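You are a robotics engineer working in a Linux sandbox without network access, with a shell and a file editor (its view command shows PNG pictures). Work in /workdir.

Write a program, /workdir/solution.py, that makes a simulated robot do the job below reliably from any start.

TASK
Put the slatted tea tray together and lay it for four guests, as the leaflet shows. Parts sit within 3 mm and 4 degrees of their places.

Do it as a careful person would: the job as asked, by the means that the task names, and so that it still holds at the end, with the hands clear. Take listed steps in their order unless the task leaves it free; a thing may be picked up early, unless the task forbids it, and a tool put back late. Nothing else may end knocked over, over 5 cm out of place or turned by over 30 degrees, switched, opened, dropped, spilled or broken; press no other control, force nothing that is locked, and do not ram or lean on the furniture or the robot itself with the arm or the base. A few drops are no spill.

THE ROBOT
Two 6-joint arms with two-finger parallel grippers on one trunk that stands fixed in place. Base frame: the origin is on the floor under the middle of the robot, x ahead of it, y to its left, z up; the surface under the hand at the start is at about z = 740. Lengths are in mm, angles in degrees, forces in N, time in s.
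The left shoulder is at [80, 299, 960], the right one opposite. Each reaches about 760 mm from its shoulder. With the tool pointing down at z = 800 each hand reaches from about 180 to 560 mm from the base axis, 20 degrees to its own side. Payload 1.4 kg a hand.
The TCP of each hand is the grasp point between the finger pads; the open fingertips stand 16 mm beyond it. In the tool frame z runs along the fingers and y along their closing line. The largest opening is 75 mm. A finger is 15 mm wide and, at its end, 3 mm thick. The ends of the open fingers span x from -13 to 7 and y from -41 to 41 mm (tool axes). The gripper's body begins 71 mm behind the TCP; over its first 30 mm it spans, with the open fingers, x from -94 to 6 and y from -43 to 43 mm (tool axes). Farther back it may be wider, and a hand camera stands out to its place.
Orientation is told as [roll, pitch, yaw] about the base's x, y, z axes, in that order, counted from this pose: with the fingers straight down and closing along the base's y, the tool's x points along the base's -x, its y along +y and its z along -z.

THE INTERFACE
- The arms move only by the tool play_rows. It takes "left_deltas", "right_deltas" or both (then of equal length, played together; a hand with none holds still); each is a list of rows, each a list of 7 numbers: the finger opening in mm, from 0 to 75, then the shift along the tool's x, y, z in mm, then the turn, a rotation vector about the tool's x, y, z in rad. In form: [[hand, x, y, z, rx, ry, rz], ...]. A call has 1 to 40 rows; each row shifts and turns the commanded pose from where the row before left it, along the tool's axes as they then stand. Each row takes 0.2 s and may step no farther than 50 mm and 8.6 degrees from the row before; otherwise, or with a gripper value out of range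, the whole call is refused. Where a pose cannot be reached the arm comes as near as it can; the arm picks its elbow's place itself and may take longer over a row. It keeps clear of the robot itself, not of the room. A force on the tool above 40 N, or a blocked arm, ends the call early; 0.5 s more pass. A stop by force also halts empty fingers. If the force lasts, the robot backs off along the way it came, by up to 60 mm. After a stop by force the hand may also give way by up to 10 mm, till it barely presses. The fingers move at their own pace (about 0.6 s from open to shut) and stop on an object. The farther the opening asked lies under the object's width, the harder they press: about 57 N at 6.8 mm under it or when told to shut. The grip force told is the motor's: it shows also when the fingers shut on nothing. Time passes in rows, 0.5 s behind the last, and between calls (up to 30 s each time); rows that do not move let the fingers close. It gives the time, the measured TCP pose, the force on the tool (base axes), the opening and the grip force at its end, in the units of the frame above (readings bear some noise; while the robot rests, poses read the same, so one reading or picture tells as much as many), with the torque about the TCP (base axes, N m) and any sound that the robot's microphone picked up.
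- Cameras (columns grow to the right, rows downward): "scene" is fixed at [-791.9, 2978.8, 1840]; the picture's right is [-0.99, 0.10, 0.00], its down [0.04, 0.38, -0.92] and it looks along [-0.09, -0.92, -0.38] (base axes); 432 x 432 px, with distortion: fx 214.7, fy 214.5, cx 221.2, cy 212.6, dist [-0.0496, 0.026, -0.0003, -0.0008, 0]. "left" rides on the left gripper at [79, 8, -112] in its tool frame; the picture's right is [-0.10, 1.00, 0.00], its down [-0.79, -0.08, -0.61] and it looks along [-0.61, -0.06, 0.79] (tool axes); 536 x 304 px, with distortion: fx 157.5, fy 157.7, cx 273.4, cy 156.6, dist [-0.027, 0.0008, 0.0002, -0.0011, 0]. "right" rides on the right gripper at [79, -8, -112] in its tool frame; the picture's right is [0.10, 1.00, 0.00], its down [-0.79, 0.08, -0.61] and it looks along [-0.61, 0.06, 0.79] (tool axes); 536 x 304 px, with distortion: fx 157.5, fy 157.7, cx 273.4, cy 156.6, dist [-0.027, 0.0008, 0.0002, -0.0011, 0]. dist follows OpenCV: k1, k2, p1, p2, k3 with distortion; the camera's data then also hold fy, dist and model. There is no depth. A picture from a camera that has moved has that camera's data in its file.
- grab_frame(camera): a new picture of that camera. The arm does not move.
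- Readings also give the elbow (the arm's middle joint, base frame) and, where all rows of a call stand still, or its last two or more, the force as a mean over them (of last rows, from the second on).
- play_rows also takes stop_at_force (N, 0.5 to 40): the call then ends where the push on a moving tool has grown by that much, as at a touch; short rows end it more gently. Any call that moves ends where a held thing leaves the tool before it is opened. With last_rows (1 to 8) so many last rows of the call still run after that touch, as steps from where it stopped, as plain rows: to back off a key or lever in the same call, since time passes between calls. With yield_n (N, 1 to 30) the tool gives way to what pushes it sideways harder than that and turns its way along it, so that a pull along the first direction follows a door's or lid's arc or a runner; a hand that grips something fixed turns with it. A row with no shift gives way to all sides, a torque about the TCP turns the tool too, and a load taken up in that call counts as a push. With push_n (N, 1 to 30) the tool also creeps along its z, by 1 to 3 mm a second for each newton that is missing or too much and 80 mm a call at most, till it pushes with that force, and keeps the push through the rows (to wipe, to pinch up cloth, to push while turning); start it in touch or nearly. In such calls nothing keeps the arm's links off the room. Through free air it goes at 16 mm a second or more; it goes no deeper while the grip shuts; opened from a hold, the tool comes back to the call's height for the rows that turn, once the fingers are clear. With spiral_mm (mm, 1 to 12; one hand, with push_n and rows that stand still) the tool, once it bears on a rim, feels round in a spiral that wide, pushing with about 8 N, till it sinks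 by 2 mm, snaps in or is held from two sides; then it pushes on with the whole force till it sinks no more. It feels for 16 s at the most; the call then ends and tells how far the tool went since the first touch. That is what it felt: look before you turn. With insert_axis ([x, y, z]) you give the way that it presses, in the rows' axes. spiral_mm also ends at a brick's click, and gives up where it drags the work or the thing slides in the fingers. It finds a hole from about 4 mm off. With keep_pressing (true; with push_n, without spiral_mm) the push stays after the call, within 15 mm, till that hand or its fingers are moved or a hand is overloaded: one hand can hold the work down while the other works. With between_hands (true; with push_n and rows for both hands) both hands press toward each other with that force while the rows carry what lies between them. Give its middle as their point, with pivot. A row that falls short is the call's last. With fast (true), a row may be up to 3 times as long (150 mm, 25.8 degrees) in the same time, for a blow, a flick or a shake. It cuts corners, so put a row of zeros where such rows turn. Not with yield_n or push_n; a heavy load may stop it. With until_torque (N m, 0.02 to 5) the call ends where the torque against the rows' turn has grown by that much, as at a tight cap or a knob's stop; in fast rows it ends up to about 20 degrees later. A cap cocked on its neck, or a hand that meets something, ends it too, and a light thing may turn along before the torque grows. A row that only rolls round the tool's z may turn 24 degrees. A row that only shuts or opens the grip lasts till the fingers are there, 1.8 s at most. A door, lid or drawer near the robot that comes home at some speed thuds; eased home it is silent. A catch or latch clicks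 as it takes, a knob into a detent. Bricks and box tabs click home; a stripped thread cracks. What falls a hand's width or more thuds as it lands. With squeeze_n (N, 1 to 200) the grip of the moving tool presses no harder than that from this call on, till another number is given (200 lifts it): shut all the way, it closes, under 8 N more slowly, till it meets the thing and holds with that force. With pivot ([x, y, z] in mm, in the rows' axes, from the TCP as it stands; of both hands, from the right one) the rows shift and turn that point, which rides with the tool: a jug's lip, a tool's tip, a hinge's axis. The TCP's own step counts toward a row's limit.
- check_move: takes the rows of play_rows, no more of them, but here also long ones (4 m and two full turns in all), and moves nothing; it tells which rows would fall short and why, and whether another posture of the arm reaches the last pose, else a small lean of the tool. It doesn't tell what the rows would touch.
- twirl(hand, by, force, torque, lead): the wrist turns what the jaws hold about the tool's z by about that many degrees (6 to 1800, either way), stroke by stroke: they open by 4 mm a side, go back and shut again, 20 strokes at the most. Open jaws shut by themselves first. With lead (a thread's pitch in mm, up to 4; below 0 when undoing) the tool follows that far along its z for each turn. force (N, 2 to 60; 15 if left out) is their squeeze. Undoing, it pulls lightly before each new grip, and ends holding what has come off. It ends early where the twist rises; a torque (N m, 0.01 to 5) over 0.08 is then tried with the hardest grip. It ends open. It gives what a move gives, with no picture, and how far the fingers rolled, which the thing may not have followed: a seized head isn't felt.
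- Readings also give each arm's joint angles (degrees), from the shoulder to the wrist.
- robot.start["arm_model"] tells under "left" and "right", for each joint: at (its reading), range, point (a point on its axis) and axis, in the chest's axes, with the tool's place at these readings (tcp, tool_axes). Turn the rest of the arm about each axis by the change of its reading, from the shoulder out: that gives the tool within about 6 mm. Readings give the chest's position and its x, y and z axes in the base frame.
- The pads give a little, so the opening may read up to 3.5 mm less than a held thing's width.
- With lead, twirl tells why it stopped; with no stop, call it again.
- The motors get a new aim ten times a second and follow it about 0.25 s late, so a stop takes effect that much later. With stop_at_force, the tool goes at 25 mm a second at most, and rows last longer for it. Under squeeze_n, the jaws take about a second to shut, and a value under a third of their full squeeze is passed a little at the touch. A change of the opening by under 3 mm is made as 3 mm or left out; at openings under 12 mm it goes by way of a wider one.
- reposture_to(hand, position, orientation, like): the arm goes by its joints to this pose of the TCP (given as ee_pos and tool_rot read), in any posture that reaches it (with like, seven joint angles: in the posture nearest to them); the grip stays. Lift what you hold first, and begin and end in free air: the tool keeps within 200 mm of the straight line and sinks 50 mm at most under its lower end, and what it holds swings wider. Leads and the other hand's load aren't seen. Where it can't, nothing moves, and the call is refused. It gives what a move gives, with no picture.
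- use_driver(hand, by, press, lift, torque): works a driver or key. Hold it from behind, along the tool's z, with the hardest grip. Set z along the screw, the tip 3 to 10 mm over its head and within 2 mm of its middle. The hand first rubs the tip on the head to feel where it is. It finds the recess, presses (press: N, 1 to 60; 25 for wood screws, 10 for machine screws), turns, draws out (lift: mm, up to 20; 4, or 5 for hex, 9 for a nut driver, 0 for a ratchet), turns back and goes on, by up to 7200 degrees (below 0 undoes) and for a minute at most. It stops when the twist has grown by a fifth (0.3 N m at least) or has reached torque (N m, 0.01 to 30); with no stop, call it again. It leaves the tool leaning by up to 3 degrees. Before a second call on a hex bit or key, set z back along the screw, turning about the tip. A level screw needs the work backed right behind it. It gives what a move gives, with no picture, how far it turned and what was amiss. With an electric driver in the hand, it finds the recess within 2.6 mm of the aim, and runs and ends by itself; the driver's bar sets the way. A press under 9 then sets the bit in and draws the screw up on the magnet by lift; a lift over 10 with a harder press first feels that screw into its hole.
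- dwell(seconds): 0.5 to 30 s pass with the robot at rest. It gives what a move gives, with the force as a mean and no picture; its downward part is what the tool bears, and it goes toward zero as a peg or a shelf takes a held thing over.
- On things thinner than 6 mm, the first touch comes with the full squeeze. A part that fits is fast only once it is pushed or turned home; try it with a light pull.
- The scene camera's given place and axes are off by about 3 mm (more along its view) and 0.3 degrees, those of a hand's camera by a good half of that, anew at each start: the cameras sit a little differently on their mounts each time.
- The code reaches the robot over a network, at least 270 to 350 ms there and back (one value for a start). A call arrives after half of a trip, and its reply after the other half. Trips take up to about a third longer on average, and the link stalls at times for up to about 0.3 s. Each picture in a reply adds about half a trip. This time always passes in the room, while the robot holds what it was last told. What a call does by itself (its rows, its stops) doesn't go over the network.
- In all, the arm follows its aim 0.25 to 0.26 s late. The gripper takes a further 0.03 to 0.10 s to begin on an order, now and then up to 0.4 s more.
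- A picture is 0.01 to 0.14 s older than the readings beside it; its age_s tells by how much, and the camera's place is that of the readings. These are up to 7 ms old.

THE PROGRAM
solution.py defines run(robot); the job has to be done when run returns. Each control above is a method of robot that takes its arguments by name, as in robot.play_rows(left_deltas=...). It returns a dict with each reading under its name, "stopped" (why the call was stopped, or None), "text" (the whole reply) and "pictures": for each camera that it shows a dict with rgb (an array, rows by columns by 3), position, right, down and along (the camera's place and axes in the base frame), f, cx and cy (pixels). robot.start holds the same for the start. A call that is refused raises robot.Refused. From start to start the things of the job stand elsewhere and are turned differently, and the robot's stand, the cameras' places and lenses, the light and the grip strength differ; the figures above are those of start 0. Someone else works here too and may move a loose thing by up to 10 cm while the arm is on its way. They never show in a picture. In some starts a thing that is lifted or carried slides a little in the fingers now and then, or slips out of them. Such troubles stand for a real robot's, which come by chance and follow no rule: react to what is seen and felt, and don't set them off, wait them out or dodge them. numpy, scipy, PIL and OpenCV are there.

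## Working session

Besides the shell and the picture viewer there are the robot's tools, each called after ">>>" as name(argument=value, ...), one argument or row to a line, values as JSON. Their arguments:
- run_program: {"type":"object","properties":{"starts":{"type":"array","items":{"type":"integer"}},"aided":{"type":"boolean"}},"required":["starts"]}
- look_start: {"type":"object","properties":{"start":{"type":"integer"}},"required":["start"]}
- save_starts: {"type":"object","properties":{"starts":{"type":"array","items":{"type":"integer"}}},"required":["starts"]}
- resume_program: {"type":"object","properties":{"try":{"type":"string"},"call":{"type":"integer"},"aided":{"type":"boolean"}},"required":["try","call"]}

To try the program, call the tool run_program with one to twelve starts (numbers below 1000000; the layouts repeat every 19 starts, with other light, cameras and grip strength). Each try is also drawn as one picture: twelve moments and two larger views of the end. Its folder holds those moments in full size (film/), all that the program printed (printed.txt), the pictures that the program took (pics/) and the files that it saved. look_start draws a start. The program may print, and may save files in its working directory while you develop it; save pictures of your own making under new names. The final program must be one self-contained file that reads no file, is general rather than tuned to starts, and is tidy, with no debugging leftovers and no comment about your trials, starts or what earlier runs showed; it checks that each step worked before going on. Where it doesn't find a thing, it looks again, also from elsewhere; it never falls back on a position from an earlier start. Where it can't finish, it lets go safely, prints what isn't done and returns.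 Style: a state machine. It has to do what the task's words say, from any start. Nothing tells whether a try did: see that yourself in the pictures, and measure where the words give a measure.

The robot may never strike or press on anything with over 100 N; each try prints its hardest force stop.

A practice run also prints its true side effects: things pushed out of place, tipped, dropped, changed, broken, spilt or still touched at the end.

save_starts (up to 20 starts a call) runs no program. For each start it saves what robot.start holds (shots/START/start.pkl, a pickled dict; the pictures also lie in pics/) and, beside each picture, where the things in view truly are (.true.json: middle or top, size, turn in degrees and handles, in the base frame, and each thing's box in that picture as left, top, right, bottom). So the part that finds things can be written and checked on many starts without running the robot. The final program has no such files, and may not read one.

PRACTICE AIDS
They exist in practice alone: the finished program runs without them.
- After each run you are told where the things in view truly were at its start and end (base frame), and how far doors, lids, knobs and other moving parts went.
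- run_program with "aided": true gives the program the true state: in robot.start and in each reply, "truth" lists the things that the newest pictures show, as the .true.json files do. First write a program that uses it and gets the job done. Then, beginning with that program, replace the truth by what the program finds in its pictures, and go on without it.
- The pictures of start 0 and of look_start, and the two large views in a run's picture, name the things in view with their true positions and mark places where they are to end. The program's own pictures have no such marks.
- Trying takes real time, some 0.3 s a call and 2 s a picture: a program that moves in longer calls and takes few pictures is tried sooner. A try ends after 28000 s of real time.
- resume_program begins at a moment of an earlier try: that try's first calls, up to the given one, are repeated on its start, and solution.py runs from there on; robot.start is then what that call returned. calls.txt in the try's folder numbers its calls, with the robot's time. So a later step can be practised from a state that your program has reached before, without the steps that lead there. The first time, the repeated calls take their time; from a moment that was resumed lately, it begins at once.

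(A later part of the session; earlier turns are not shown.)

```bash
cd /workdir && cat src/g_job.py
```

```text
# --------------------------------------------------------------------------------------------------------------- job

class Goal:
    """A place that the leaflet gives for a part, in the axes of what it sits on. From `entry` above it the way down is
    narrow, and `play` is how closely the part has to be lined up there."""

    def __init__(self, name, shape, base, place, entry, play):
        self.name, self.shape, self.base, self.place, self.entry, self.play = name, shape, base, place, entry, play
        self.part, self.tries, self.done = None, 0, False

    @property
    def pose(self):
        return self.place if self.base is None else self.base.pose @ self.place

    def misses(self, part):
        """How far a part is off sideways, in height, in turn and in lean."""
        off = inverse(self.pose) @ part.pose
        return length(off[:2, 3]), off[2, 3], abs(wrap(heading(off), self.shape.period)) if self.shape.period else 0.0, lean(off)


def leaflet_steps(world):
    frame, top = world.frame, FRAME.height
    (teapot,), (pitcher,) = world.of(TEAPOT), world.of(PITCHER)
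    return [Goal("drip pan", PAN, frame, flat(0, 0, FRAME.floor), 19, 1.2),
            *[Goal(f"slat {i + 1}", SLAT, frame, flat(40 * i - 100, 0, FRAME.ledge_top), 16, 0.7) for i in range(6)],
            Goal("pitcher", PITCHER, frame, flat(60, 35, top, 180), 7, 0.9),
            Goal("teapot", TEAPOT, frame, flat(-60, 35, top), 7, 0.9),
            Goal("sieve", SIEVE, pitcher, flat(0, 0, PITCHER.height - 13), 18, 0.9),
            Goal("lid", LID, teapot, flat(0, 0, TEAPOT.height - 8), 13, 0.8),
            *[Goal(f"cup {i + 1}", CUP, frame, flat(62 * i - 93, -47, top), 7, 1.0) for i in range(4)]]


class Job:
    """The state machine: each state is a method that returns the next one."""

    def __init__(self, robot):
        self.robot, self.hands = robot, [Hand(robot, "left"), Hand(robot, "right")]
        self.world = World(self.hands)
        self.goals = leaflet_steps(self.world)
        self.hand, self.parked = self.hands[0], set()
        self.goal = self.stop = self.part = self.grip = self.turn = None
        self.banned, self.searches, self.troubles = [], 0, 0

    def run(self):
        state = self.survey
        while state:
            try:
                state = state()
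            except Trouble as trouble:
                print(f"{state.__name__}: {trouble}")
                self.troubles += 1
                state = self.recover if self.troubles < 25 else self.give_up if state != self.give_up else None
        undone = [goal.name for goal in self.goals if not goal.done]
        print("Not done: " + ", ".join(undone) if undone else "The tray is laid.")

    # ---- states

    def survey(self):
        for hand in self.hands:
            hand.anchor()
            self.world.look(hand, self.robot.start["pictures"][hand.side])
        for hand in self.hands:
            self.sweep(hand, 480, (-40, -5, 30, 65))
        return self.choose

    def choose(self):
        """Take the first step that is not done, and the part for it that is easiest to get."""
        goal = next((goal for goal in self.goals if not goal.done), None)
        if goal is None:
            return self.inspect
        if goal is not self.goal:
            self.goal, self.banned, self.searches = goal, [], 0
        if goal.tries > 7:
            return self.give_up
        taken = [other.part for other in self.goals if other is not goal]
        parts = [goal.part] if goal.part else [part for part in self.world.of(goal.shape) if part not in taken]
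        parts = [part for part in parts if not part.lost]
        if goal.base.lost or not parts:
            return self.search
        plans = {part: Planner(self.world, part).plan(goal.pose, self.banned) for part in parts}
        self.part = min(plans, key=lambda part: plans[part][0] - 1000 * (part.pose[2, 3] > TABLE + 5))
        cost, self.hand, self.grip, spot = plans[self.part]
        if cost == np.inf:
            print(f"no way to take a {goal.shape.name} to its place")
            return self.search
        self.stop = goal if spot is None else Goal("table", goal.shape, None, spot, 8, 3.0)
        return self.reach

    def search(self):
        """Look round again, from other places each time."""
        self.searches += 1
        if self.searches > 5:
            return self.give_up
        lost = [part for part in self.world.parts if part.lost and part.shape in (self.goal.shape, self.goal.base.shape)]
        for part in lost:
            for spin in (0, 50, -50) if part.local is not None else ():
                if part.lost:
                    self.view(part.pose[:3, 3], 230, spin)
        for hand in self.hands:
            if any(part.lost for part in lost) or not lost:
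                self.sweep(hand, (330, 620, 230)[self.searches % 3], np.arange(-70, 95, 32) + 5 * self.searches)
        return self.choose

    def reach(self):
        """Bring the open hand over the part and make sure that the part is still there."""
        hand, part, grips = self.hand, self.part, GRIPS[self.part.shape]
        self.use(hand)
        planned, planner = part.pose, Planner(self.world)
        hand.opening = Planner(self.world, part).pick_opening()
        hand.follow(planner.route(hand, raised(self.grasp_pose(), grips.entry + 40)))
        for _ in range(2):
            self.world.look(hand)
            if part.in_view or part.lost:
                break
            hand.rise(25)
        else:
            part.misses += 1
        change = inverse(planned) @ part.pose
        if part.lost or length(change[:2, 3]) > 15 or part.shape.period and abs(wrap(heading(change))) > 15:
            return self.choose
        if Planner(self.world, part).pick_costs(hand, upright(part.pose), hand.opening)[self.grip] == np.inf:
            self.banned.append((hand, self.grip))
            return self.choose if len(self.banned) < 20 else self.give_up
        return self.grasp

    def grasp(self):
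        hand, part, grips = self.hand, self.part, GRIPS[self.part.shape]
        for height, play in ((grips.entry, 1.5), (0, 1.5)):
            if not self.line_up(lambda: raised(self.grasp_pose(), height), play, 4):
                raise Trouble(f"the {part.shape.name} is not where it was")
        self.goal.tries += self.stop is self.goal
        hand.fingers(0, squeeze_n=grips.squeeze)
        if not self.holds():
            self.banned.append((hand, self.grip))
            raise Trouble(f"the fingers closed to {hand.width} mm on the {part.shape.name}")
        self.world.attach(part, hand)
        self.world.blur(part, (1.5, 1.5, 0.7, 1, 1, 2))
        self.goal.part = part
        hand.rise(max(35, self.goal.entry + 15), 40)
        return self.carry

    def carry(self):
        hand, part, stop = self.hand, self.part, self.stop
        self.world.look(hand)
        if not self.holds():
            raise Trouble(f"the {part.shape.name} has left the fingers")
        planner = Planner(self.world, part)
        self.turn = planner.turn_for(hand, stop.pose)
        if self.turn is None:
            return self.put_aside
        hand.follow(planner.route(hand, raised(self.place_pose(), stop.entry + (32 if part.shape is PAN else 18))), 110)
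        self.world.blur(part, (1, 0.3, 1, 0.5, 2, 0.5))
        self.world.look(hand)
        if stop.base and stop.base.lost:
            return self.put_aside
        return self.set_down

    def put_aside(self):
        """Find a spot on the table for a held part that cannot go to its place as it is held."""
        planner = Planner(self.world, self.part)
        spots = planner.free_spots()
        costs = planner.costs(self.hand, spots @ inverse(self.part.local), GRIPS[self.part.shape].release)
        if not len(spots) or costs.min() == np.inf:
            return self.give_up
        spot = spots[np.argmin(costs + 0.03 * length(spots[:, :2, 3] - self.part.pose[:2, 3]))]
        self.stop = Goal("table", self.part.shape, None, spot, 8, 3.0)
        return self.carry

    def set_down(self):
        """Line the part up just over its place and lower it, until it is seen to sit there."""
        hand, part, stop = self.hand, self.part, self.stop
        for attempt in range(7):
            self.line_up(lambda: raised(self.place_pose(), stop.entry), stop.play, 6)
            if not self.holds():
                raise Trouble(f"the {part.shape.name} has left the fingers")
            hand.shift(raised(self.place_pose(), -3), 14, learn=False)
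            self.world.look(hand)
            if stop.entry > 10 and stop.misses(part)[1] > 2.5:
                self.feel_in()
            aside, above, turned, _ = stop.misses(part)
            if above < 2.5 and aside < max(stop.play, 1.3) + 0.15 * attempt + (stop.entry > 10) and turned < 1.5 + stop.play:
                return self.let_go
            hand.rise(stop.entry + 6, 30)
            self.world.look(hand)
        self.banned.append((hand, self.grip))
        return self.put_aside if stop.base else self.let_go

    def let_go(self):
        hand, part, stop, grips = self.hand, self.part, self.stop, GRIPS[self.part.shape]
        self.world.attach(part, stop.base)
        self.world.blur(part, (0.8, 0.8, 1.5, 1.5, 1.5, 1))
        if part.shape is not SLAT or stop.base is None:
            self.world.seat(part, stop.place[2, 3])
        hand.fingers(grips.release)
        hand.rise(grips.entry + 8, 30)
        return self.check

    def check(self):
        """Look at the part that was let go, from two heights."""
        hand, part, stop = self.hand, self.part, self.stop
        hand.opening = WIDE_OPEN
        for height in (10, 35):
            hand.rise(height)
            self.world.look(hand)
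        if stop is self.goal:
            stop.done = self.sits(stop, 2.0)
            if stop.done and part.shape is SLAT:
                self.world.seat(part, stop.place[2, 3])
        return self.choose

    def inspect(self):
        """Look the finished tray over, and go back to whatever has shifted."""
        for x in (-50, 50):
            self.view(apply(self.world.frame.pose, np.array([[x, 0, FRAME.height]]))[0], 220)
        for goal in self.goals:
            goal.done = goal.shape in (PAN, SLAT) or self.sits(goal, 2.6)
        return self.finish if all(goal.done for goal in self.goals) else self.choose

    def finish(self):
        for hand in self.hands:
            self.park(hand)

    def recover(self):
        """After trouble: carry on with a part that is still held, or else open the hand, back off and look again."""
        hand, part = self.hand, self.part
        if part and part.parent is hand:
            if self.holds():
                self.world.blur(part, LOOSE / 2)
                hand.rise(20, 30)
                return self.carry
            self.world.attach(part, None)
            part.misses += 1
        if hand.opening < WIDE_OPEN:
            hand.fingers(GRIPS[part.shape].opening if hand.opening == 0 else hand.opening)
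        hand.rise(max(0, min(70, TABLE + 200 - hand.pose[2, 3])), 40)
        hand.opening = WIDE_OPEN
        self.world.look(hand)
        return self.choose

    def give_up(self):
        """Set down what is held, open the hand and move clear."""
        hand, part = self.hand, self.part
        if part and part.parent is hand:
            gap = -Planner(self.world, part).depths(apply(part.pose, sole(part.shape)), 0)[0]
            hand.shift(raised(hand.pose, -gap - 1), 25, learn=False)
            self.world.attach(part, None)
            hand.fingers(GRIPS[part.shape].release)
            hand.rise(GRIPS[part.shape].entry + 20, 30)
        return self.finish

    # ---- what the states are made of

    def grasp_pose(self):
        return upright(self.part.pose) @ GRIPS[self.part.shape].poses[self.grip]

    def place_pose(self):
        return self.stop.pose @ self.turn @ inverse(self.part.local)

    def holds(self):
        return -6 < self.hand.width - GRIPS[self.part.shape].width < 3.5 and self.hand.width > 2

    def sits(self, goal, within):
        aside, above, turned, leaning = goal.misses(goal.part)
        within += 0.2 * (goal.tries - 1)
        return not goal.part.lost and aside < within and turned < within + 0.5 and above < 3 and leaning < 4

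    def line_up(self, target, play, tries):
        """Move to a pose that the pictures keep correcting; each correction is made on a short way down from above,
        since the joints stick in very small steps. Returns whether the part stayed in its place."""
        hand, first = self.hand, target()
        for attempt in range(tries):
            if attempt:
                hand.shift(raised(target(), 8), 40, learn=False)
            hand.shift(target(), 25 if attempt else 40)
            self.world.look(hand)
            if self.part.lost or length(target()[:3, 3] - first[:3, 3]) > 12:
                return False
            off = target() @ inverse(hand.pose)
            ends = apply(hand.pose, np.zeros((1, 3))) if self.part.parent is not hand else apply(self.part.pose, sole(self.part.shape))
            if length((apply(off, ends) - ends)[:, :2]).max() < play and abs((apply(off, ends) - ends)[:, 2].mean()) < 2:
                break
        return True

    def feel_in(self):
        """Slide a part that has caught on an edge round its place, bearing lightly on it, so that it drops in."""
        hand, angle = self.hand, np.radians(np.arange(0, 720, 45))
        radius = 3.5 * np.sin(angle / 4) ** 0.5
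        way = [flat(r * np.cos(a), r * np.sin(a), -5) @ self.place_pose() for r, a in zip(radius, angle)]
        hand.follow(hand.joints_for(np.array(way + [raised(self.place_pose(), -3)]))[0], 10, learn=False)
        self.world.blur(self.part, (0.7, 0.3, 0.7, 0.5, 2, 0.5))
        self.world.blur(self.stop.base, (1, 1, 0, 0, 0, 0.5))
        self.world.look(hand)

    def use(self, hand):
        """Make room for one arm by parking the other."""
        for other in self.hands:
            if other is not hand:
                self.park(other)
        self.hand = hand
        self.parked.discard(hand)

    def park(self, hand):
        if hand not in self.parked:
            self.hand, hand.opening = hand, WIDE_OPEN
            hand.follow(Planner(self.world).route(hand, flat(205, 510 * hand.sign, 1000, 55 * hand.sign) @ pose(R=DOWN)), 200)
            self.parked.add(hand)

    def view(self, point, height, spin=0.0, hands=None):
        """Look at a point with the nearest hand that can."""
        planner = Planner(self.world)
        for hand in hands or sorted(self.hands, key=lambda hand: length(point - hand.shoulder)):
            tool = planner.viewpoint(hand, point, height, spin)
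            if tool is not None:
                self.use(hand)
                hand.opening = WIDE_OPEN
                hand.follow(planner.route(hand, tool), 200)
                return self.world.look(hand)

    def sweep(self, hand, radius, bearings):
        for bearing in bearings:
            self.view(turn(2, hand.sign * bearing) @ (radius, 0, TABLE - hand.shoulder[2]) + hand.shoulder, 330, hands=[hand])


def run(robot):
    Job(robot).run()
```

```bash
cd /workdir && sed -n 130,330p /tmp/p.txt | cut -c1-200
```

```text
    223 l see  9F P1.00 ['drip pan']  est [0.3 0.4 0.2] yaw -0.1 lean 0.6 TRUE [0. 0. 1.] yaw 0.0 tilt 3 inhand [ 1.2  0.5 -1.9  1.9  0.4 -0.3]
   341s check width 32.1
    227 l see  9F P0.99 ['drip pan']  est [ 0.2  0.4 -0.9] yaw 0.0 lean 0.6 TRUE [-1.  0.  0.] yaw 0.0 tilt 0
    229 l see 11F P0.99   est [ 0.1  0.5 -1.2] yaw 0.0 lean 0.6 TRUE [-1.  0.  0.] yaw 0.0 tilt 0
   344s reach slat 4 left at [519.2  79.4 739.5] tilt 0 to slat 4 [325.  323.3]
    231 l see  9F P1.00   grasp [ 2.7  0.3 59.3 -0.4 -0.1  0.2]
   349s grasp 
    233 l see  8F P1.00   grasp [-0.7 -0.7 14.7  0.1 -0.1  0.3]
    235 l see  8F P0.98   grasp [-1.  -0.1  1.3  0.  -0.1  0. ]
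   360s carry width 29.1
    238 l see  8F P0.94   inhand [ 1.   0.  -0.   0.1  0.2  0.5]
   TEXT 239 ["left joints allow a turn about the tool's z of: [200.0, -40.0]", 'stopped in row 6 (left hand): the held thing left the tool; the commanded pose is now the measured one']
carry: the left arm was stopped: stopped in row 6 (left hand): the held thing left the tool; the commanded pose is now the measured one
   363s recover 
    243 l see  9F P1.00  
   368s reach slat 4 left at [507.2 109.1 740. ] tilt 0 to slat 4 [325.2 323.3]
    245 l see  8F P1.00 ['cup']  grasp [ 0.5  1.3 56.7 -0.2  0.   0.3]
   371s grasp 
    247 l see  8F P1.00 ['cup']  grasp [-0.5 -0.9 14.1  0.1 -0.2 -0.3]
    249 l see  8F P1.00 ['cup']  grasp [31.   0.4  1.9 -0.2 -0.1 -0.2]
grasp: the slat is not where it was
   376s recover 
    252 l see  9F P1.00  
   381s reach slat 4 left at [508.1 108.1 740. ] tilt 0 to slat 4 [325.4 323.4]
    254 l see  9F P1.00   grasp [-1.8  1.8 57.4 -0.3 -0.  -0. ]
   383s grasp 
    256 l see  9F P1.00   grasp [-1.7 -1.7 15.7 -0.1 -0.1  0. ]
    259 l see  8F P1.00   grasp [-1.  -2.1 12.9  0.7  0.1  0. ]
    262 l see  9F P1.00   grasp [ 0.2  2.6 21.7 -0.6 -0.1 -0.2]
    265 l see  9F P1.00   grasp [ 0.6  0.9 16.  -0.3  0.  -0.2]
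    267 l see  8F P0.95   grasp [ 0.5 -1.2 -1.7 -0.   0.  -0. ]
   404s carry width 29.1
    270 l see  7F --   inhand [-0.2  1.6  2.  -0.2  0.1 -0. ]
    272 l see  9F --   est [-0.2  3.6 34.3] yaw -0.3 lean 0.9 TRUE [-2.  3. 36.] yaw 1.0 tilt 0 inhand [-0.2  1.6  2.  -0.2  0.1 -0. ]
   409s set_down 
    274 l see  9F --   est [ 0.6 -1.7 13.8] yaw 0.3 lean 0.4 TRUE [-1. -2. 15.] yaw 1.0 tilt 1 inhand [-0.2  1.6  2.1 -0.2  0.1 -0. ]
    277 l see  9F --   est [-0.5  0.4 15.2] yaw -0.0 lean 0.1 TRUE [-2.  0. 16.] yaw 1.0 tilt 1 inhand [-0.2  1.6  2.1 -0.2  0.1 -0. ]
    280 l see  9F --   est [-0.6 -1.5 15.3] yaw 0.0 lean 0.2 TRUE [-2. -2. 16.] yaw 1.0 tilt 1 inhand [-0.2  1.6  2.1 -0.2  0.1 -0. ]
    283 l see  9F --   est [ 0.1 -1.1 16.2] yaw 0.1 lean 0.1 TRUE [-2. -2. 17.] yaw 1.0 tilt 1 inhand [-0.2  1.6  2.1 -0.2  0.1 -0. ]
    286 l see  8F --   est [-0.   0.1 16.6] yaw -0.1 lean 0.0 TRUE [-2.  0. 18.] yaw 1.0 tilt 1 inhand [-0.2  1.6  2.1 -0.2  0.1 -0. ]
    288 l see  9F P1.00   est [-1.2 -0.7  6.3] yaw 0.3 lean 0.8 TRUE [-2. -1.  9.] yaw 0.0 tilt 2 inhand [-0.2 -0.1  1.1 -0.2 -0.6  0.4]
   429s feel_in 
    290 l see  9F P1.00   est [-0.5  1.1  1.2] yaw 0.3 lean 2.0 TRUE [-1.  0.  3.] yaw 0.0 tilt 2 inhand [0.2 0.  1.2 0.8 1.  0.5]
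   440s check width 32.1
    294 l see 11F P1.00   est [-0.5  0.9 -1.7] yaw -0.0 lean 1.9 TRUE [0. 0. 0.] yaw 0.0 tilt 0
    296 l see 12F P0.99   est [-0.7 -0.3 -1.9] yaw -0.0 lean 3.1 TRUE [0. 0. 0.] yaw 0.0 tilt 0
   443s reach slat 5 left at [411.6  68.1 739.8] tilt 0 to slat 5 [324.5 283.2]
    298 l see  3  P1.00   grasp [-4.9  1.8 55.9 -0.  -1.1  0.5]
   448s grasp 
    300 l see  3  P0.89   grasp [-0.8 -0.  15.4  0.1 -0.6 -0.1]
    302 l see  3  P0.82   grasp [ 0.2  0.6  0.1 -0.1 -0.2 -0.4]
   458s carry width 29.3
    305 l see  2  --   inhand [-0.5 -0.6  1.4 -0.3  0.2  0.3]
    307 l see  9F --   est [ 1.8  1.3 34.2] yaw 0.0 lean 1.6 TRUE [ 2.  1. 36.] yaw 0.0 tilt 1 inhand [-0.6 -0.6  1.4 -0.3  0.2  0.3]
   464s set_down 
    309 l see  9F P0.85   est [ 0.7 -1.2 15.4] yaw -0.2 lean 0.1 TRUE [ 0. -1. 17.] yaw 0.0 tilt 1 inhand [-0.6 -0.1  1.8 -0.1  0.4  0.3]
    312 l see  9F P0.82   est [ 0.5  0.3 15.5] yaw -0.0 lean 0.2 TRUE [ 0.  0. 17.] yaw 0.0 tilt 1 inhand [-0.7 -0.1  1.7 -0.1  0.4  0.3]
    314 l see 10F P1.00   est [ 0.6 -0.7 -0.3] yaw -0.1 lean 0.2 TRUE [ 0. -1.  1.] yaw 0.0 tilt 1 inhand [-0.7 -0.   1.5  0.   0.4  0.3]
   477s check width 32.1
    318 l see 11F P0.99   est [ 0.5 -0.6 -1.4] yaw -0.2 lean 1.1 TRUE [ 0. -1.  0.] yaw 0.0 tilt 0
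    320 l see 10F P0.99   est [ 0.5 -0.5 -1.8] yaw -0.1 lean 1.3 TRUE [ 0. -1.  0.] yaw 0.0 tilt 0
   480s reach slat 6 left at [460.7  61.8 739.3] tilt 0 to slat 6 [323.7 242.8]
    322 l see  1  P1.00   grasp [-3.7 -3.1 57.8  0.1 -0.5  0.9]
   485s grasp 
    324 l see  1  P0.92   grasp [ 0.2 -0.5 16.7  0.3  0.  -0.2]
    326 l see  1  P0.86   grasp [ 0.8 -0.3  1.5 -0.2  0.  -0.2]
   495s carry width 29.1
    329 l see  0  --   inhand [-0.4 -1.3  1.3  0.1  0.   0.2]
    331 l see 10F P0.83   est [ 3.9 -0.4 34.6] yaw -0.7 lean 1.8 TRUE [ 4. -1. 35.] yaw -1.0 tilt 0 inhand [-0.5 -0.   2.7  0.3  1.4  0.1]
   500s set_down 
    333 l see 10F P0.87   est [ 0.  -2.3 15.9] yaw -0.1 lean 0.6 TRUE [ 0. -2. 16.] yaw 0.0 tilt 2 inhand [-0.4 -0.   2.8  0.4  1.   0.2]
    336 l see 10F P0.90   est [-0.6 -1.3 15.1] yaw 0.1 lean 0.4 TRUE [-1. -1. 16.] yaw 0.0 tilt 1 inhand [-0.5  0.   2.5  0.4  0.4  0.2]
    339 l see 10F P0.85   est [-0.7 -0.7 16.6] yaw 0.1 lean 0.0 TRUE [-1. -1. 17.] yaw 0.0 tilt 1 inhand [-0.5  0.   2.5  0.4  0.3  0.1]
    342 l see 10F P0.88   est [ 0.7  0.2 16. ] yaw -0.0 lean 0.5 TRUE [ 0.  0. 17.] yaw 0.0 tilt 1 inhand [-0.5  0.1  2.4  0.3  0.1  0.1]
    345 l see 10F P0.88   est [ 0.2 -1.4 15.3] yaw -0.1 lean 0.4 TRUE [ 0. -1. 16.] yaw 0.0 tilt 1 inhand [-0.5  0.   2.4  0.2  0.1  0.1]
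    348 l see 10F P0.82   est [-0.5  0.7 16.9] yaw 0.1 lean 0.1 TRUE [-1.  1. 18.] yaw 0.0 tilt 1 inhand [-0.5  0.   2.3  0.2  0.1  0.2]
    350 l see 10F P1.00   est [-0.1  0.4 -0.7] yaw 0.2 lean 0.3 TRUE [0. 1. 0.] yaw 0.0 tilt 1 inhand [-0.5  0.   2.2  0.1  0.1  0.1]
   528s check width 32.1
    354 l see 11F P1.00   est [ 0.1  0.5 -0.9] yaw 0.0 lean 0.7 TRUE [-1.  1.  0.] yaw 0.0 tilt 0
    356 l see 10F P1.00   est [ 0.1  0.6 -1. ] yaw -0.0 lean 0.7 TRUE [-1.  1.  0.] yaw 0.0 tilt 0
   531s reach pitcher right at [ 537.8 -125.6  740.5] tilt 0 to table [395. -15.]
    359 r see  2  P0.86   grasp [10.1 -7.8 93.2 -1.   1.5  0.5]
   542s grasp 
    361 r see  2  P0.86   grasp [ 4.  -0.9 57.4  0.3 -0.3  0. ]
    364 r see  2  P0.87   grasp [ 1.2 -2.5 59.4  0.6 -0.3  0.1]
    367 r see  2  P0.86   grasp [ 0.9 -5.1 55.1  1.  -0.2 -0. ]
    370 r see  2  P0.87   grasp [-0.6 -4.5 54.1  0.9 -0.2 -0.2]
    372 r see  2  P0.75   grasp [-0.4  1.7  5.2 -0.3  0.   0.2]
    375 r see  2  P0.72   grasp [ 0.2 -0.7 -0.2 -0.1  0.1  0.1]
   568s carry width 56.2
    378 r see  2  P0.92   inhand [ 2.3  1.3  5.7 -1.2  0.4 -0.5]
    380 r see  2  P0.95   est [-8.3  2.  28.6] yaw -0.0 lean 1.9 inhand [ 3.6  0.8  4.9 -0.4  1.4 -0. ]
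   576s set_down 
    382 r see  2  P0.95   est [0.5 3.5 4.2] yaw 0.0 lean 1.3 inhand [ 3.6  0.7  4.7 -0.4  1.6 -0. ]
    385 r see  2  P1.00   est [-0.7 -2.3 10.6] yaw 0.6 lean 0.8 inhand [ 3.8  0.5  4.5 -0.1  1.9  0.5]
    388 r see  2  P1.00   est [0.3 0.1 6.7] yaw 0.2 lean 0.2 inhand [ 3.7  0.6  4.4 -0.   1.9  0.7]
    390 r see  2  P0.95   est [ 0.4 -1.3  2.9] yaw 0.2 lean 0.6 inhand [ 3.6  0.5  4.4 -0.   2.8  0.9]
    392 r see  2  P1.00   est [-0.6 -0.7 17.6] yaw 0.1 lean 1.0 inhand [ 3.4  0.5  4.5 -0.1  3.3  1. ]
    394 r see  2  P1.00   est [-1.1 -2.  10.8] yaw -0.1 lean 0.4 inhand [ 3.4  0.5  4.4 -0.2  3.5  0.8]
    397 r see  2  P0.97   est [-0.8 -1.   8.9] yaw 0.0 lean 0.1 inhand [ 3.5  0.5  4.3 -0.2  3.7  0.8]
    399 r see  2  P0.97   est [0.2 0.3 3.3] yaw -0.6 lean 0.7 inhand [ 3.3  0.5  4.4 -0.4  4.2  0.3]
    401 r see  2  P1.00   est [ 0.1  0.2 15.5] yaw -1.0 lean 1.0 inhand [ 3.1  0.5  4.4 -0.5  4.4  0. ]
    403 r see  2  P1.00   est [ 1.2 -0.8  9.6] yaw -0.0 lean 0.5 inhand [ 3.2  0.5  4.5 -0.5  4.7  0. ]
    405 r see  2  P1.00   est [2.2 1.2 3.8] yaw -0.0 lean 0.6 inhand [ 2.9  0.4  4.5 -0.5  5.2 -0.1]
    407 r see  2  P0.97   est [ 2.1  1.5 18. ] yaw -0.1 lean 0.9 inhand [ 2.9  0.4  4.6 -0.6  5.6 -0.2]
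    409 r see  2  P0.97   est [1.7 0.4 7.2] yaw 0.1 lean 0.3 inhand [ 2.6  0.5  4.6 -0.6  5.7 -0.4]
    411 r see  2  P0.95   est [1.  1.2 4.2] yaw 0.3 lean 0.4 inhand [ 2.5  0.5  4.7 -0.6  6.3 -0.4]
    413 r see  2  P0.97   est [-0.1  1.3 16.5] yaw 0.0 lean 0.8 inhand [ 2.4  0.4  4.8 -0.5  6.6 -0.6]
    415 r see  2  P1.00   est [-1.9  2.1  8.8] yaw -0.0 lean 0.3 inhand [ 2.5  0.3  4.8 -0.4  6.8 -0.5]
    417 r see  2  P0.97   est [-1.3  3.3  5.2] yaw -0.2 lean 0.8 inhand [ 2.7  0.4  4.9 -0.4  7.2 -0.6]
    419 r see  2  P1.00   est [-0.2  2.7 20.4] yaw -0.2 lean 0.5 inhand [ 2.6  0.3  4.9 -0.4  7.4 -0.6]
    421 r see  2  P1.00   est [-1.3 -0.2  8.6] yaw -0.1 lean 0.4 inhand [ 2.6  0.3  5.  -0.4  7.5 -0.6]
    423 r see  2  P1.00   est [0.1 0.2 5.1] yaw 0.4 lean 0.5 inhand [ 2.4  0.1  4.9 -0.2  8.1 -0.3]
    425 r see  2  P0.97   est [ 0.7  0.1 18.2] yaw 0.5 lean 0.6 inhand [ 2.3  0.1  5.  -0.3  8.2 -0.3]
    427 r see  2  P1.00   est [ 0.9 -1.   8.4] yaw 0.2 lean 0.2 inhand [ 2.2  0.3  5.1 -0.4  8.4 -0.2]
    429 r see  2  P1.00   est [ 1.4 -0.9  5.3] yaw -0.0 lean 0.3 inhand [ 2.1  0.2  5.1 -0.5  9.1 -0.1]
    431 r see  2  P0.95   est [ 0.8 -0.9 18. ] yaw -0.2 lean 0.3 inhand [ 2.   0.1  5.2 -0.5  9.5 -0.1]
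   641s check width 65.0
    435 r see  3  P0.93   est [-0.   1.1  0.1] yaw 0.1 lean 0.0
    437 r see  3  P0.85   est [-0.1  1.2  0.1] yaw 0.4 lean 0.0
   644s reach pitcher left at [394.5 -16.1 740.1] tilt 0 to pitcher [360.1 284.5]
    440 l see  9F P0.81   grasp [-2.7 -1.3 99.7  0.  -0.5  0.2]
   655s grasp 
    442 l see 10F P0.85   grasp [-1.  -1.1 60.1  0.3 -0.2  0.1]
    444 l see 11F P0.95   grasp [-1.4 -0.5 -2.2  0.2 -0.2  0.1]
    447 l see 11F P0.84   grasp [ 0.6  2.3  3.1 -0.5  0.2 -0.3]
    450 l see 11F P0.85   grasp [ 0.1  1.  -0.2 -0.1  0.  -0.1]
   673s carry width 56.6
    453 l see 11F P0.98   inhand [-0.4  0.2  3.7 -0.3  1.   0.5]
    455 l see 10F P0.86   est [-0.6  1.3 25.8] yaw 0.1 lean 0.4 TRUE [ 0.  0. 23.] yaw -1.0 tilt 2 inhand [-0.5  0.3  3.8 -0.3  1.2  0.7]
   678s set_down 
    457 l see 10F P0.91   est [1.3 0.6 6.6] yaw 0.5 lean 0.6 TRUE [ 1. -1.  4.] yaw -1.0 tilt 2 inhand [-0.6  0.2  4.1 -0.2  1.3  1.1]
    460 l see 10F P0.91   est [1.1 1.  7.2] yaw 0.5 lean 0.3 TRUE [1. 0. 4.] yaw -1.0 tilt 1 inhand [-0.5  0.1  4.3 -0.2  1.4  1.3]
    463 l see 10F P0.91   est [-0.3  0.6  6.3] yaw 0.2 lean 0.1 TRUE [0. 0. 3.] yaw -2.0 tilt 1 inhand [-0.4  0.   4.3 -0.1  1.5  1.6]
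    465 l see 10F P0.87   est [-0.2  1.2  3.1] yaw 0.2 lean 0.7 TRUE [0. 1. 0.] yaw -2.0 tilt 0 inhand [-0.6  0.1  4.4 -0.1  2.2  1.7]
    467 l see 10F P0.89   est [-0.2 -2.2 18.1] yaw -0.3 lean 1.8 TRUE [ 0. -2. 15.] yaw -2.0 tilt 1 inhand [-0.7 -0.   4.4 -0.   2.6  1.8]
    469 l see 10F P0.85   est [-0.4 -2.   8.3] yaw 0.2 lean 0.6 TRUE [ 0. -3.  5.] yaw -2.0 tilt 1 inhand [-0.8  0.   4.5 -0.   2.8  1.9]
    472 l see 10F P0.91   est [-0.2  0.5  6.8] yaw -0.2 lean 0.2 TRUE [0. 0. 3.] yaw -2.0 tilt 1 inhand [-0.9  0.   4.5 -0.   2.8  2. ]
    474 l see 10F P0.90   est [0.  1.9 3.4] yaw -0.2 lean 0.3 TRUE [0. 1. 0.] yaw -2.0 tilt 0 inhand [-1.3  0.1  4.7 -0.1  3.4  2. ]
    476 l see 10F P0.83   est [-0.3  1.4 16.5] yaw -0.2 lean 0.9 TRUE [ 0.  1. 13.] yaw -2.0 tilt 0 inhand [-1.3  0.2  4.8 -0.1  3.9  2. ]
    478 l see 10F P0.90   est [-0.   1.2  6. ] yaw -0.1 lean 0.1 TRUE [0. 0. 2.] yaw -2.0 tilt 1 inhand [-1.5  0.1  5.  -0.1  4.   2.1]
    481 l see 10F P0.90   est [-1.6 -1.9  8. ] yaw 0.1 lean 0.2 TRUE [-2. -3.  4.] yaw -2.0 tilt 1 inhand [-1.3  0.   5.1 -0.   4.3  2.1]
    484 l see 10F P0.90   est [-0.1  0.9  6.3] yaw -0.0 lean 0.2 TRUE [-1.  0.  2.] yaw -2.0 tilt 1 inhand [-1.4 -0.   5.1  0.1  4.3  2.1]
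    486 l see 10F P0.93   est [0.4 1.6 4. ] yaw -0.2 lean 0.2 TRUE [0. 0. 0.] yaw -2.0 tilt 0 inhand [-1.8 -0.   5.2  0.   4.8  2. ]
    488 l see 10F P0.88   est [ 0.9 -1.2 17.1] yaw -0.4 lean 0.9 TRUE [ 0. -2. 13.] yaw -2.0 tilt 0 inhand [-1.9 -0.3  5.4  0.2  5.1  1.9]
    490 l see 10F P0.90   est [ 1.2 -0.4  8.4] yaw 0.2 lean 0.4 TRUE [ 0. -2.  4.] yaw -2.0 tilt 1 inhand [-2.  -0.3  5.5  0.2  5.2  1.8]
    493 l see 10F P0.93   est [1.  0.9 6.8] yaw 0.1 lean 0.1 TRUE [0. 0. 2.] yaw -2.0 tilt 1 inhand [-1.9 -0.2  5.5  0.2  5.4  1.8]
    496 l see 10F P0.93   est [-0.  -0.8  7.3] yaw 0.2 lean 0.2 TRUE [-1. -2.  3.] yaw -1.0 tilt 1 inhand [-1.8 -0.1  5.6  0.1  5.5  1.7]
    499 l see 10F P0.95   est [-0.2  0.9  6.5] yaw -0.2 lean 0.2 TRUE [-1.  0.  2.] yaw -2.0 tilt 1 inhand [-1.9 -0.1  5.6  0.1  5.5  1.6]
    502 l see 10F P0.92   est [-0.   0.8  7.4] yaw -0.1 lean 0.3 TRUE [-1.  0.  3.] yaw -2.0 tilt 1 inhand [-1.9 -0.2  5.6  0.1  5.6  1.6]
    504 l see 10F P0.95   est [0.2 1.9 4.5] yaw 0.1 lean 0.5 TRUE [0. 1. 0.] yaw -1.0 tilt 0 inhand [-2.  -0.1  5.7  0.1  6.   1.6]
    506 l see 10F P0.91   est [ 0.7  0.5 17.3] yaw 0.3 lean 0.8 TRUE [ 0.  0. 12.] yaw -1.0 tilt 0 inhand [-2.2 -0.3  5.8  0.2  6.1  1.6]
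    508 l see 10F P0.93   est [ 0.5 -0.3  6.3] yaw 0.2 lean 0.3 TRUE [ 0. -2.  2.] yaw -1.0 tilt 1 inhand [-2.2 -0.   5.8  0.   6.3  1.6]
    510 l see 10F P0.91   est [0.6 0.5 4.7] yaw 0.4 lean 0.4 TRUE [ 0. -1.  0.] yaw -1.0 tilt 0 inhand [-2.1 -0.   5.9  0.1  6.8  1.8]
    512 l see 10F P0.86   est [ 0.4  0.3 16.3] yaw 0.4 lean 0.6 TRUE [-1. -1. 11.] yaw -1.0 tilt 1 inhand [-2.2 -0.2  5.9  0.3  7.1  1.8]
    514 l see 10F P0.89   est [-0.9 -3.5  9.2] yaw -0.1 lean 0.9 TRUE [-2. -4.  4.] yaw -2.0 tilt 1 inhand [-2.1 -0.1  6.   0.3  7.3  1.9]
    517 l see 10F P0.93   est [-0.2  0.2  8.1] yaw -0.3 lean 0.0 TRUE [-1. -1.  3.] yaw -2.0 tilt 1 inhand [-2.2 -0.1  6.   0.3  7.3  2. ]
    519 l see 10F P0.91   est [-0.3  1.8  4.9] yaw -0.0 lean 0.3 TRUE [-1.  1.  0.] yaw -2.0 tilt 0 inhand [-2.5 -0.3  6.1  0.3  7.9  1.9]
    521 l see 10F P0.86   est [-0.9  0.2 17.2] yaw -0.1 lean 0.7 TRUE [-2. -1. 12.] yaw -2.0 tilt 0 inhand [-2.4 -0.3  6.2  0.3  8.3  1.8]
    523 l see 10F P0.91   est [-0.1 -0.3  6.3] yaw 0.2 lean 0.3 TRUE [-1. -2.  1.] yaw -1.0 tilt 0 inhand [-2.4 -0.2  6.2  0.3  8.4  1.7]
    525 l see 10F P0.93   est [-0.3 -0.5  5.1] yaw -0.0 lean 0.6 TRUE [-1. -2.  0.] yaw -1.0 tilt 0 inhand [-2.3 -0.1  6.3  0.1  8.8  1.5]
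    527 l see 10F P0.89   est [-0.1  0.8 17.6] yaw -0.1 lean 0.6 TRUE [-1.  0. 12.] yaw -1.0 tilt 0 inhand [-2.4 -0.1  6.3  0.1  9.   1.5]
   762s put_aside 
   762s carry width 56.6
    528 l see 10F P0.93   inhand [-2.5 -0.2  6.3  0.1  9.   1.4]
    530 l see  5F P0.98   est [-0.2  2.2 25.6] yaw 0.7 lean 0.2 inhand [-2.6 -0.5  6.5  0.4  9.   1.5]
   768s set_down 
    532 l see  4F P0.98   est [-1.6  0.5  7.2] yaw -0.2 lean 0.6 inhand [-2.4 -0.3  6.6  0.3  9.2  1.4]
    534 l see  3  P0.98   est [-1.5  1.3  5.3] yaw -0.2 lean 0.6 inhand [-2.7 -0.3  6.7  0.3  9.8  1.3]
    536 l see  5F P0.93   est [-1.3  0.7 18.9] yaw -0.2 lean 0.7 inhand [-2.7 -0.4  6.8  0.4 10.2  1.3]
    538 l see  4F P1.00   est [ 0.7 -0.4  9.7] yaw -0.2 lean 0.3 inhand [-2.6 -0.3  6.8  0.4 10.5  1.2]
    540 l see  4F P1.00   est [1.  0.2 5.6] yaw -0.2 lean 0.3 inhand [-2.9 -0.5  6.9  0.6 11.   1.3]
    542 l see  5F P1.00   est [ 1.  -0.3 20.5] yaw 0.2 lean 0.5 inhand [-2.8 -0.4  7.   0.6 11.3  1.3]
    544 l see  4F P0.95   est [ 1.5 -0.5  8.5] yaw 0.1 lean 0.6 inhand [-2.8 -0.5  7.   0.7 11.6  1.3]
    546 l see  4F P0.98   est [0.7 0.7 5.8] yaw -0.1 lean 0.3 inhand [-2.9 -0.4  7.1  0.7 12.4  1.2]
    548 l see  5F P1.00   est [ 0.6 -0.2 18.8] yaw -0.2 lean 0.5 inhand [-3.1 -0.2  7.2  0.5 12.7  1.1]
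    550 l see  4F P0.98   est [-0.  -0.2  8.7] yaw -0.0 lean 0.2 inhand [-3.1 -0.2  7.3  0.5 12.9  1.1]
    552 l see  4F P0.98   est [ 0.1 -0.2  6.1] yaw 0.1 lean 0.4 inhand [-3.  -0.2  7.3  0.5 13.4  1.2]
    554 l see  5F P1.00   est [ 0.1 -1.  19.4] yaw 0.2 lean 0.6 inhand [-2.9 -0.3  7.4  0.6 13.8  1.4]
    556 l see  4F P1.00   est [ 0.  -0.6  7.1] yaw 0.2 lean 0.5 inhand [-2.8 -0.3  7.3  0.6 14.   1.4]
    558 l see  4F P0.95   est [-0.  -0.1  6.1] yaw -0.2 lean 0.3 inhand [-2.8 -0.2  7.4  0.6 14.7  1.5]
    560 l see  5F P1.00   est [ 0.8 -1.3 19.9] yaw -0.2 lean 0.8 inhand [-2.7 -0.3  7.4  0.7 15.2  1.5]
    562 l see  4F P0.96   est [-0.1 -0.4  8.1] yaw 0.1 lean 0.2 inhand [-2.6 -0.2  7.4  0.6 15.5  1.7]
    564 l see  4F P0.89   est [0.5 0.7 6. ] yaw -0.2 lean 0.3 inhand [-3.1 -0.2  7.5  0.6 16.1  1.8]
    566 l see  5F P0.89   est [ 1.5 -0.4 19.7] yaw -0.6 lean 0.5 inhand [-3.3 -0.3  7.6  0.6 16.5  1.8]
    568 l see  5F P0.89   est [-1.3  0.8  8.3] yaw -0.2 lean 0.4 inhand [-3.4 -0.3  7.6  0.6 16.6  1.8]
    570 l see  5F P0.80   est [0.4 0.9 6.5] yaw -0.3 lean 0.7 inhand [-3.7 -0.3  7.7  0.6 16.9  1.5]
    572 l see  5F P0.78   est [ 0.4  1.  20.6] yaw -0.6 lean 0.7 inhand [-3.8 -0.3  7.8  0.6 17.1  1.2]
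   824s check width 64.6
    576 l see  8F P0.74   est [-0.3 -0.6  0.1] yaw -0.2 lean 0.0
    578 l see  8F P0.65   est [-0.7 -0.9  0.1] yaw -0.8 lean 0.0
   827s reach pitcher left at [364.3 134.1 740.1] tilt 0 to pitcher [359.8 284.6]
    580 l see 11F P0.81   grasp [  0.2   0.3 102.1   1.    0.5  -0.2]
   833s grasp 
    582 l see 11F P0.93   grasp [ 0.3 -1.  61.6  0.4  0.   0. ]
    584 l see  9F P0.92   grasp [ 0.9  0.   1.2 -0.2  0.5  0. ]
   845s carry width 55.9
    587 l see 10F P1.00   inhand [ 0.2  0.   2.3 -0.1  1.   0. ]
    589 l see  9F P1.00   est [-0.8 -0.7 27.6] yaw 0.0 lean 0.5 TRUE [ 1. -1. 25.] yaw -1.0 tilt 1 inhand [-0.2  0.   3.1 -0.2  1.3  0.2]
   850s set_down 
    591 l see  8F P0.98   est [0.2 1.9 4.7] yaw 0.0 lean 0.5 TRUE [1. 1. 2.] yaw -1.0 tilt 2 inhand [-0.1  0.   3.1 -0.2  1.4  0.2]
```

```bash
cd /workdir && ls dev runs runs/011_start1 | head -80; cat dev/lib.py; cat dev/replay.py; cat dev/plan.py
```

```text
dev:
base.py
col.py
crops.py
ex1.py
ex2.py
ex3.py
ex4.py
exlib.py
flex.py
fr.py
gfit.py
kfit.py
kin.py
leaf.py
leaf2.py
lib.py
mount.py
old_solution.py
ortho.py
pin.py
plan.py
poses.py
replay.py
selfv.py
sh.py
stack.py
t1.py
tomo.py
vis0.py

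runs:
002_start4
003_start0
004_start12
005_start11
005_start17
005_start6
006_start17
007_start0
008_start0
009_start0
009_start15
009_start7
010_start7
011_start1

runs/011_start1:
calls.txt
film
film.png
log.pkl
pics
printed.txt
solution.py
import sys,pickle,glob,json,time
for _f in sorted(glob.glob('/workdir/src/[a-y]_*.py')): exec(compile(open(_f).read(),_f,'exec'))
np.set_printoptions(linewidth=220,suppress=True,precision=2)
NAME={'clay teapot':TEAPOT,'clay teapot lid':LID,'tasting cup':CUP,'tea pitcher':PITCHER,'tea sieve':SIEVE,'slat':SLAT,'drip pan':PAN,'tea tray frame':FRAME}
def layout(s):
    th={}
    for c in ['scene','left','right']:
        for t in json.load(open(f'/workdir/shots/{s}/pics/000_{c}.true.json'))['things']: th[(t['name'],tuple(t['centre']))]=t
    return list(th.values())
def canvas(pic,sc=3): return cv2.resize((255*np.clip(pic.rgb/230,0,1)**.75).astype(np.uint8)[:,:,::-1],None,fx=sc,fy=sc,interpolation=cv2.INTER_CUBIC)
def dots(im,uv,col,sc=3):
    for u in uv: cv2.circle(im,tuple(((u+.5)*sc*8-4).astype(int)),9,col,-1,cv2.LINE_AA,3)
def overlay(im,s,col=None,sc=3): dots(im,s.pixels+s.normals*(s.jacobian@difference(s.seen,getattr(s,'fitted',s.seen)))[:,None],col or((0,255,0) if s.good else (0,0,255)),sc)
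# run the world model over an exploration log
from lib import *
class Fake:
    def __init__(s,st): s.start=st
def report(W,truth):
    E=[];pairs=[]
    for p in W.known():
        ts=[t for t in truth if NAME.get(t['name']) is p.shape]
        if not ts: continue
        t=min(ts,key=lambda t:length(np.array(t['centre'][:2])-p.pose[:2,3]));pairs.append((p,t))
    A=np.array([p.pose[:2,3] for p,t in pairs]);B=np.array([t['centre'][:2] for p,t in pairs]);a,b=A-A.mean(0),B-B.mean(0);th=np.degrees(np.arctan2((a[:,0]*b[:,1]-a[:,1]*b[:,0]).sum(),(a*b).sum()));r=a@turn(2,th)[:2,:2].T-b
    return f'gauge {(A.mean(0)-B.mean(0)).round(0)} {th:.1f} '+' '.join(f"{p.shape.name[:3]}{'!' if p.lost else ''}:{length(e):.1f}"+(f"/{wrap(heading(p.pose)+th-t['yaw'],p.shape.period):.0f}" if p.shape.period else '') for (p,t),e in zip(pairs,r))
def draw(W,pic,hand):
    im=canvas(pic)
    for p in W.known():
        s=Sighting(p.shape,inverse(hand.camera)@p.pose);s.trace(pic,[(a,inverse(b)) for a,b in W.scene(hand,[p])]);dots(im,s.pixels,(0,255,0) if p.in_view else (0,0,255) if p.lost else (255,128,0))
    return np.ascontiguousarray(im[::-1,::-1])
if __name__=='__main__':
    run=sys.argv[1];s=int(run.split('start')[1]);L=pickle.load(open(f'runs/{run}/log.pkl','rb'));st=pickle.load(open(f'shots/{s%19}/start.pkl','rb'));H={k:Hand(Fake(st),k) for k in('left','right')};W=World(list(H.values()));show=[int(a) for a in sys.argv[3:]];ims=[]
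    for i,l in enumerate(L[:int(sys.argv[2])]):
        h=H[l['side']];q=h.q;h.read(l['read']);h.passed([q,h.q]);t0=time.time();pic=W.look(h,l['pic']);truth=layout(s)
        if i in show: ims.append(draw(W,pic,h))
        print(i,l['side'][0],l['tag'][:6],f'{time.time()-t0:.1f}s',len(W.known()),sum(p.in_view for p in W.parts),[p.shape.name for p in W.known() if p.lost],h.errors[WANDER].round(1),report(W,truth) if i<4 or i%12==0 else '')
    print(report(W,truth));print(H['left'].errors,H['right'].errors,sep='\n')
    if ims: cv2.imwrite('v/a.png',np.vstack(ims))
# plan all layouts offline from the truth
from lib import *
class Fake:
    def __init__(s,st): s.start=st
def setup(s):
    st=pickle.load(open(f'shots/{s}/start.pkl','rb'));H=[Hand(Fake(st),k) for k in('left','right')];W=World(H)
    for t in layout(s):
        if t['name'] in NAME:
            p=[p for p in W.of(NAME[t['name']]) if p.local is None]
            if p: p[0].local=flat(*t['centre'][:2],740,t['yaw']);W.occupied[cells_under(apply(p[0].pose,p[0].shape.skin),CELL)]=True
    F=apply(inverse(W.frame.pose),W.cells);W.bare[:]=1;m=(F[...,1]>262)&(np.abs(F[...,0])<200);W.bare[m]=0;W.white[m]=1
    return W
if __name__=='__main__':
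  for s in [int(a) for a in sys.argv[1:]] or range(19):
    W=setup(s);goals=leaflet_steps(W);taken=[];out=[];t0=time.time()
    for g in goals:
        parts=[p for p in W.of(g.shape) if p not in taken and not p.lost]
        if not parts or g.base.lost: out.append(g.name+':?');continue
        txt=g.name.replace(' ','')[:6]+':'
        for hop in range(3):
            plans={p:Planner(W,p).plan(g.pose) for p in parts};p=min(plans,key=lambda p:plans[p][0]);c,h,k,spot=plans[p]
            if c==np.inf: txt+=f'NONE{p.pose[:2,3]}';break
            G=GRIPS[g.shape].poses[k];txt+=f"{h.side[0]}{np.sign(-G[:3,0][2])*(180-lean(G)):.0f}"+(f"({c:.0f})" if c>15 else '')
            try:
                h.follow=None;h.q=Planner(W).route(h,raised(p.pose@G,GRIPS[g.shape].entry+40))[-1];h.q=h.joints_for(raised(p.pose@G,35))[0]
                p.parent,p.local=h,inverse(G);P=Planner(W,p);T=g.pose if spot is None else spot;S=P.turn_for(h,T);way=P.route(h,raised(T@S@G,g.entry+18));h.q=way[-1];top=h.pose_at(way)[:,2,3].max()-740
                if top>170: txt+=f'^{top:.0f}'
            except Trouble as e: txt+='ROUTE'
            p.parent,p.local=None,T@S
            if spot is None: break
            txt+='>';parts=[p]
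        p.parent,p.local=g.base,g.place;taken.append(p);out.append(txt)
    print(s,f'{time.time()-t0:.0f}s',*out)
```

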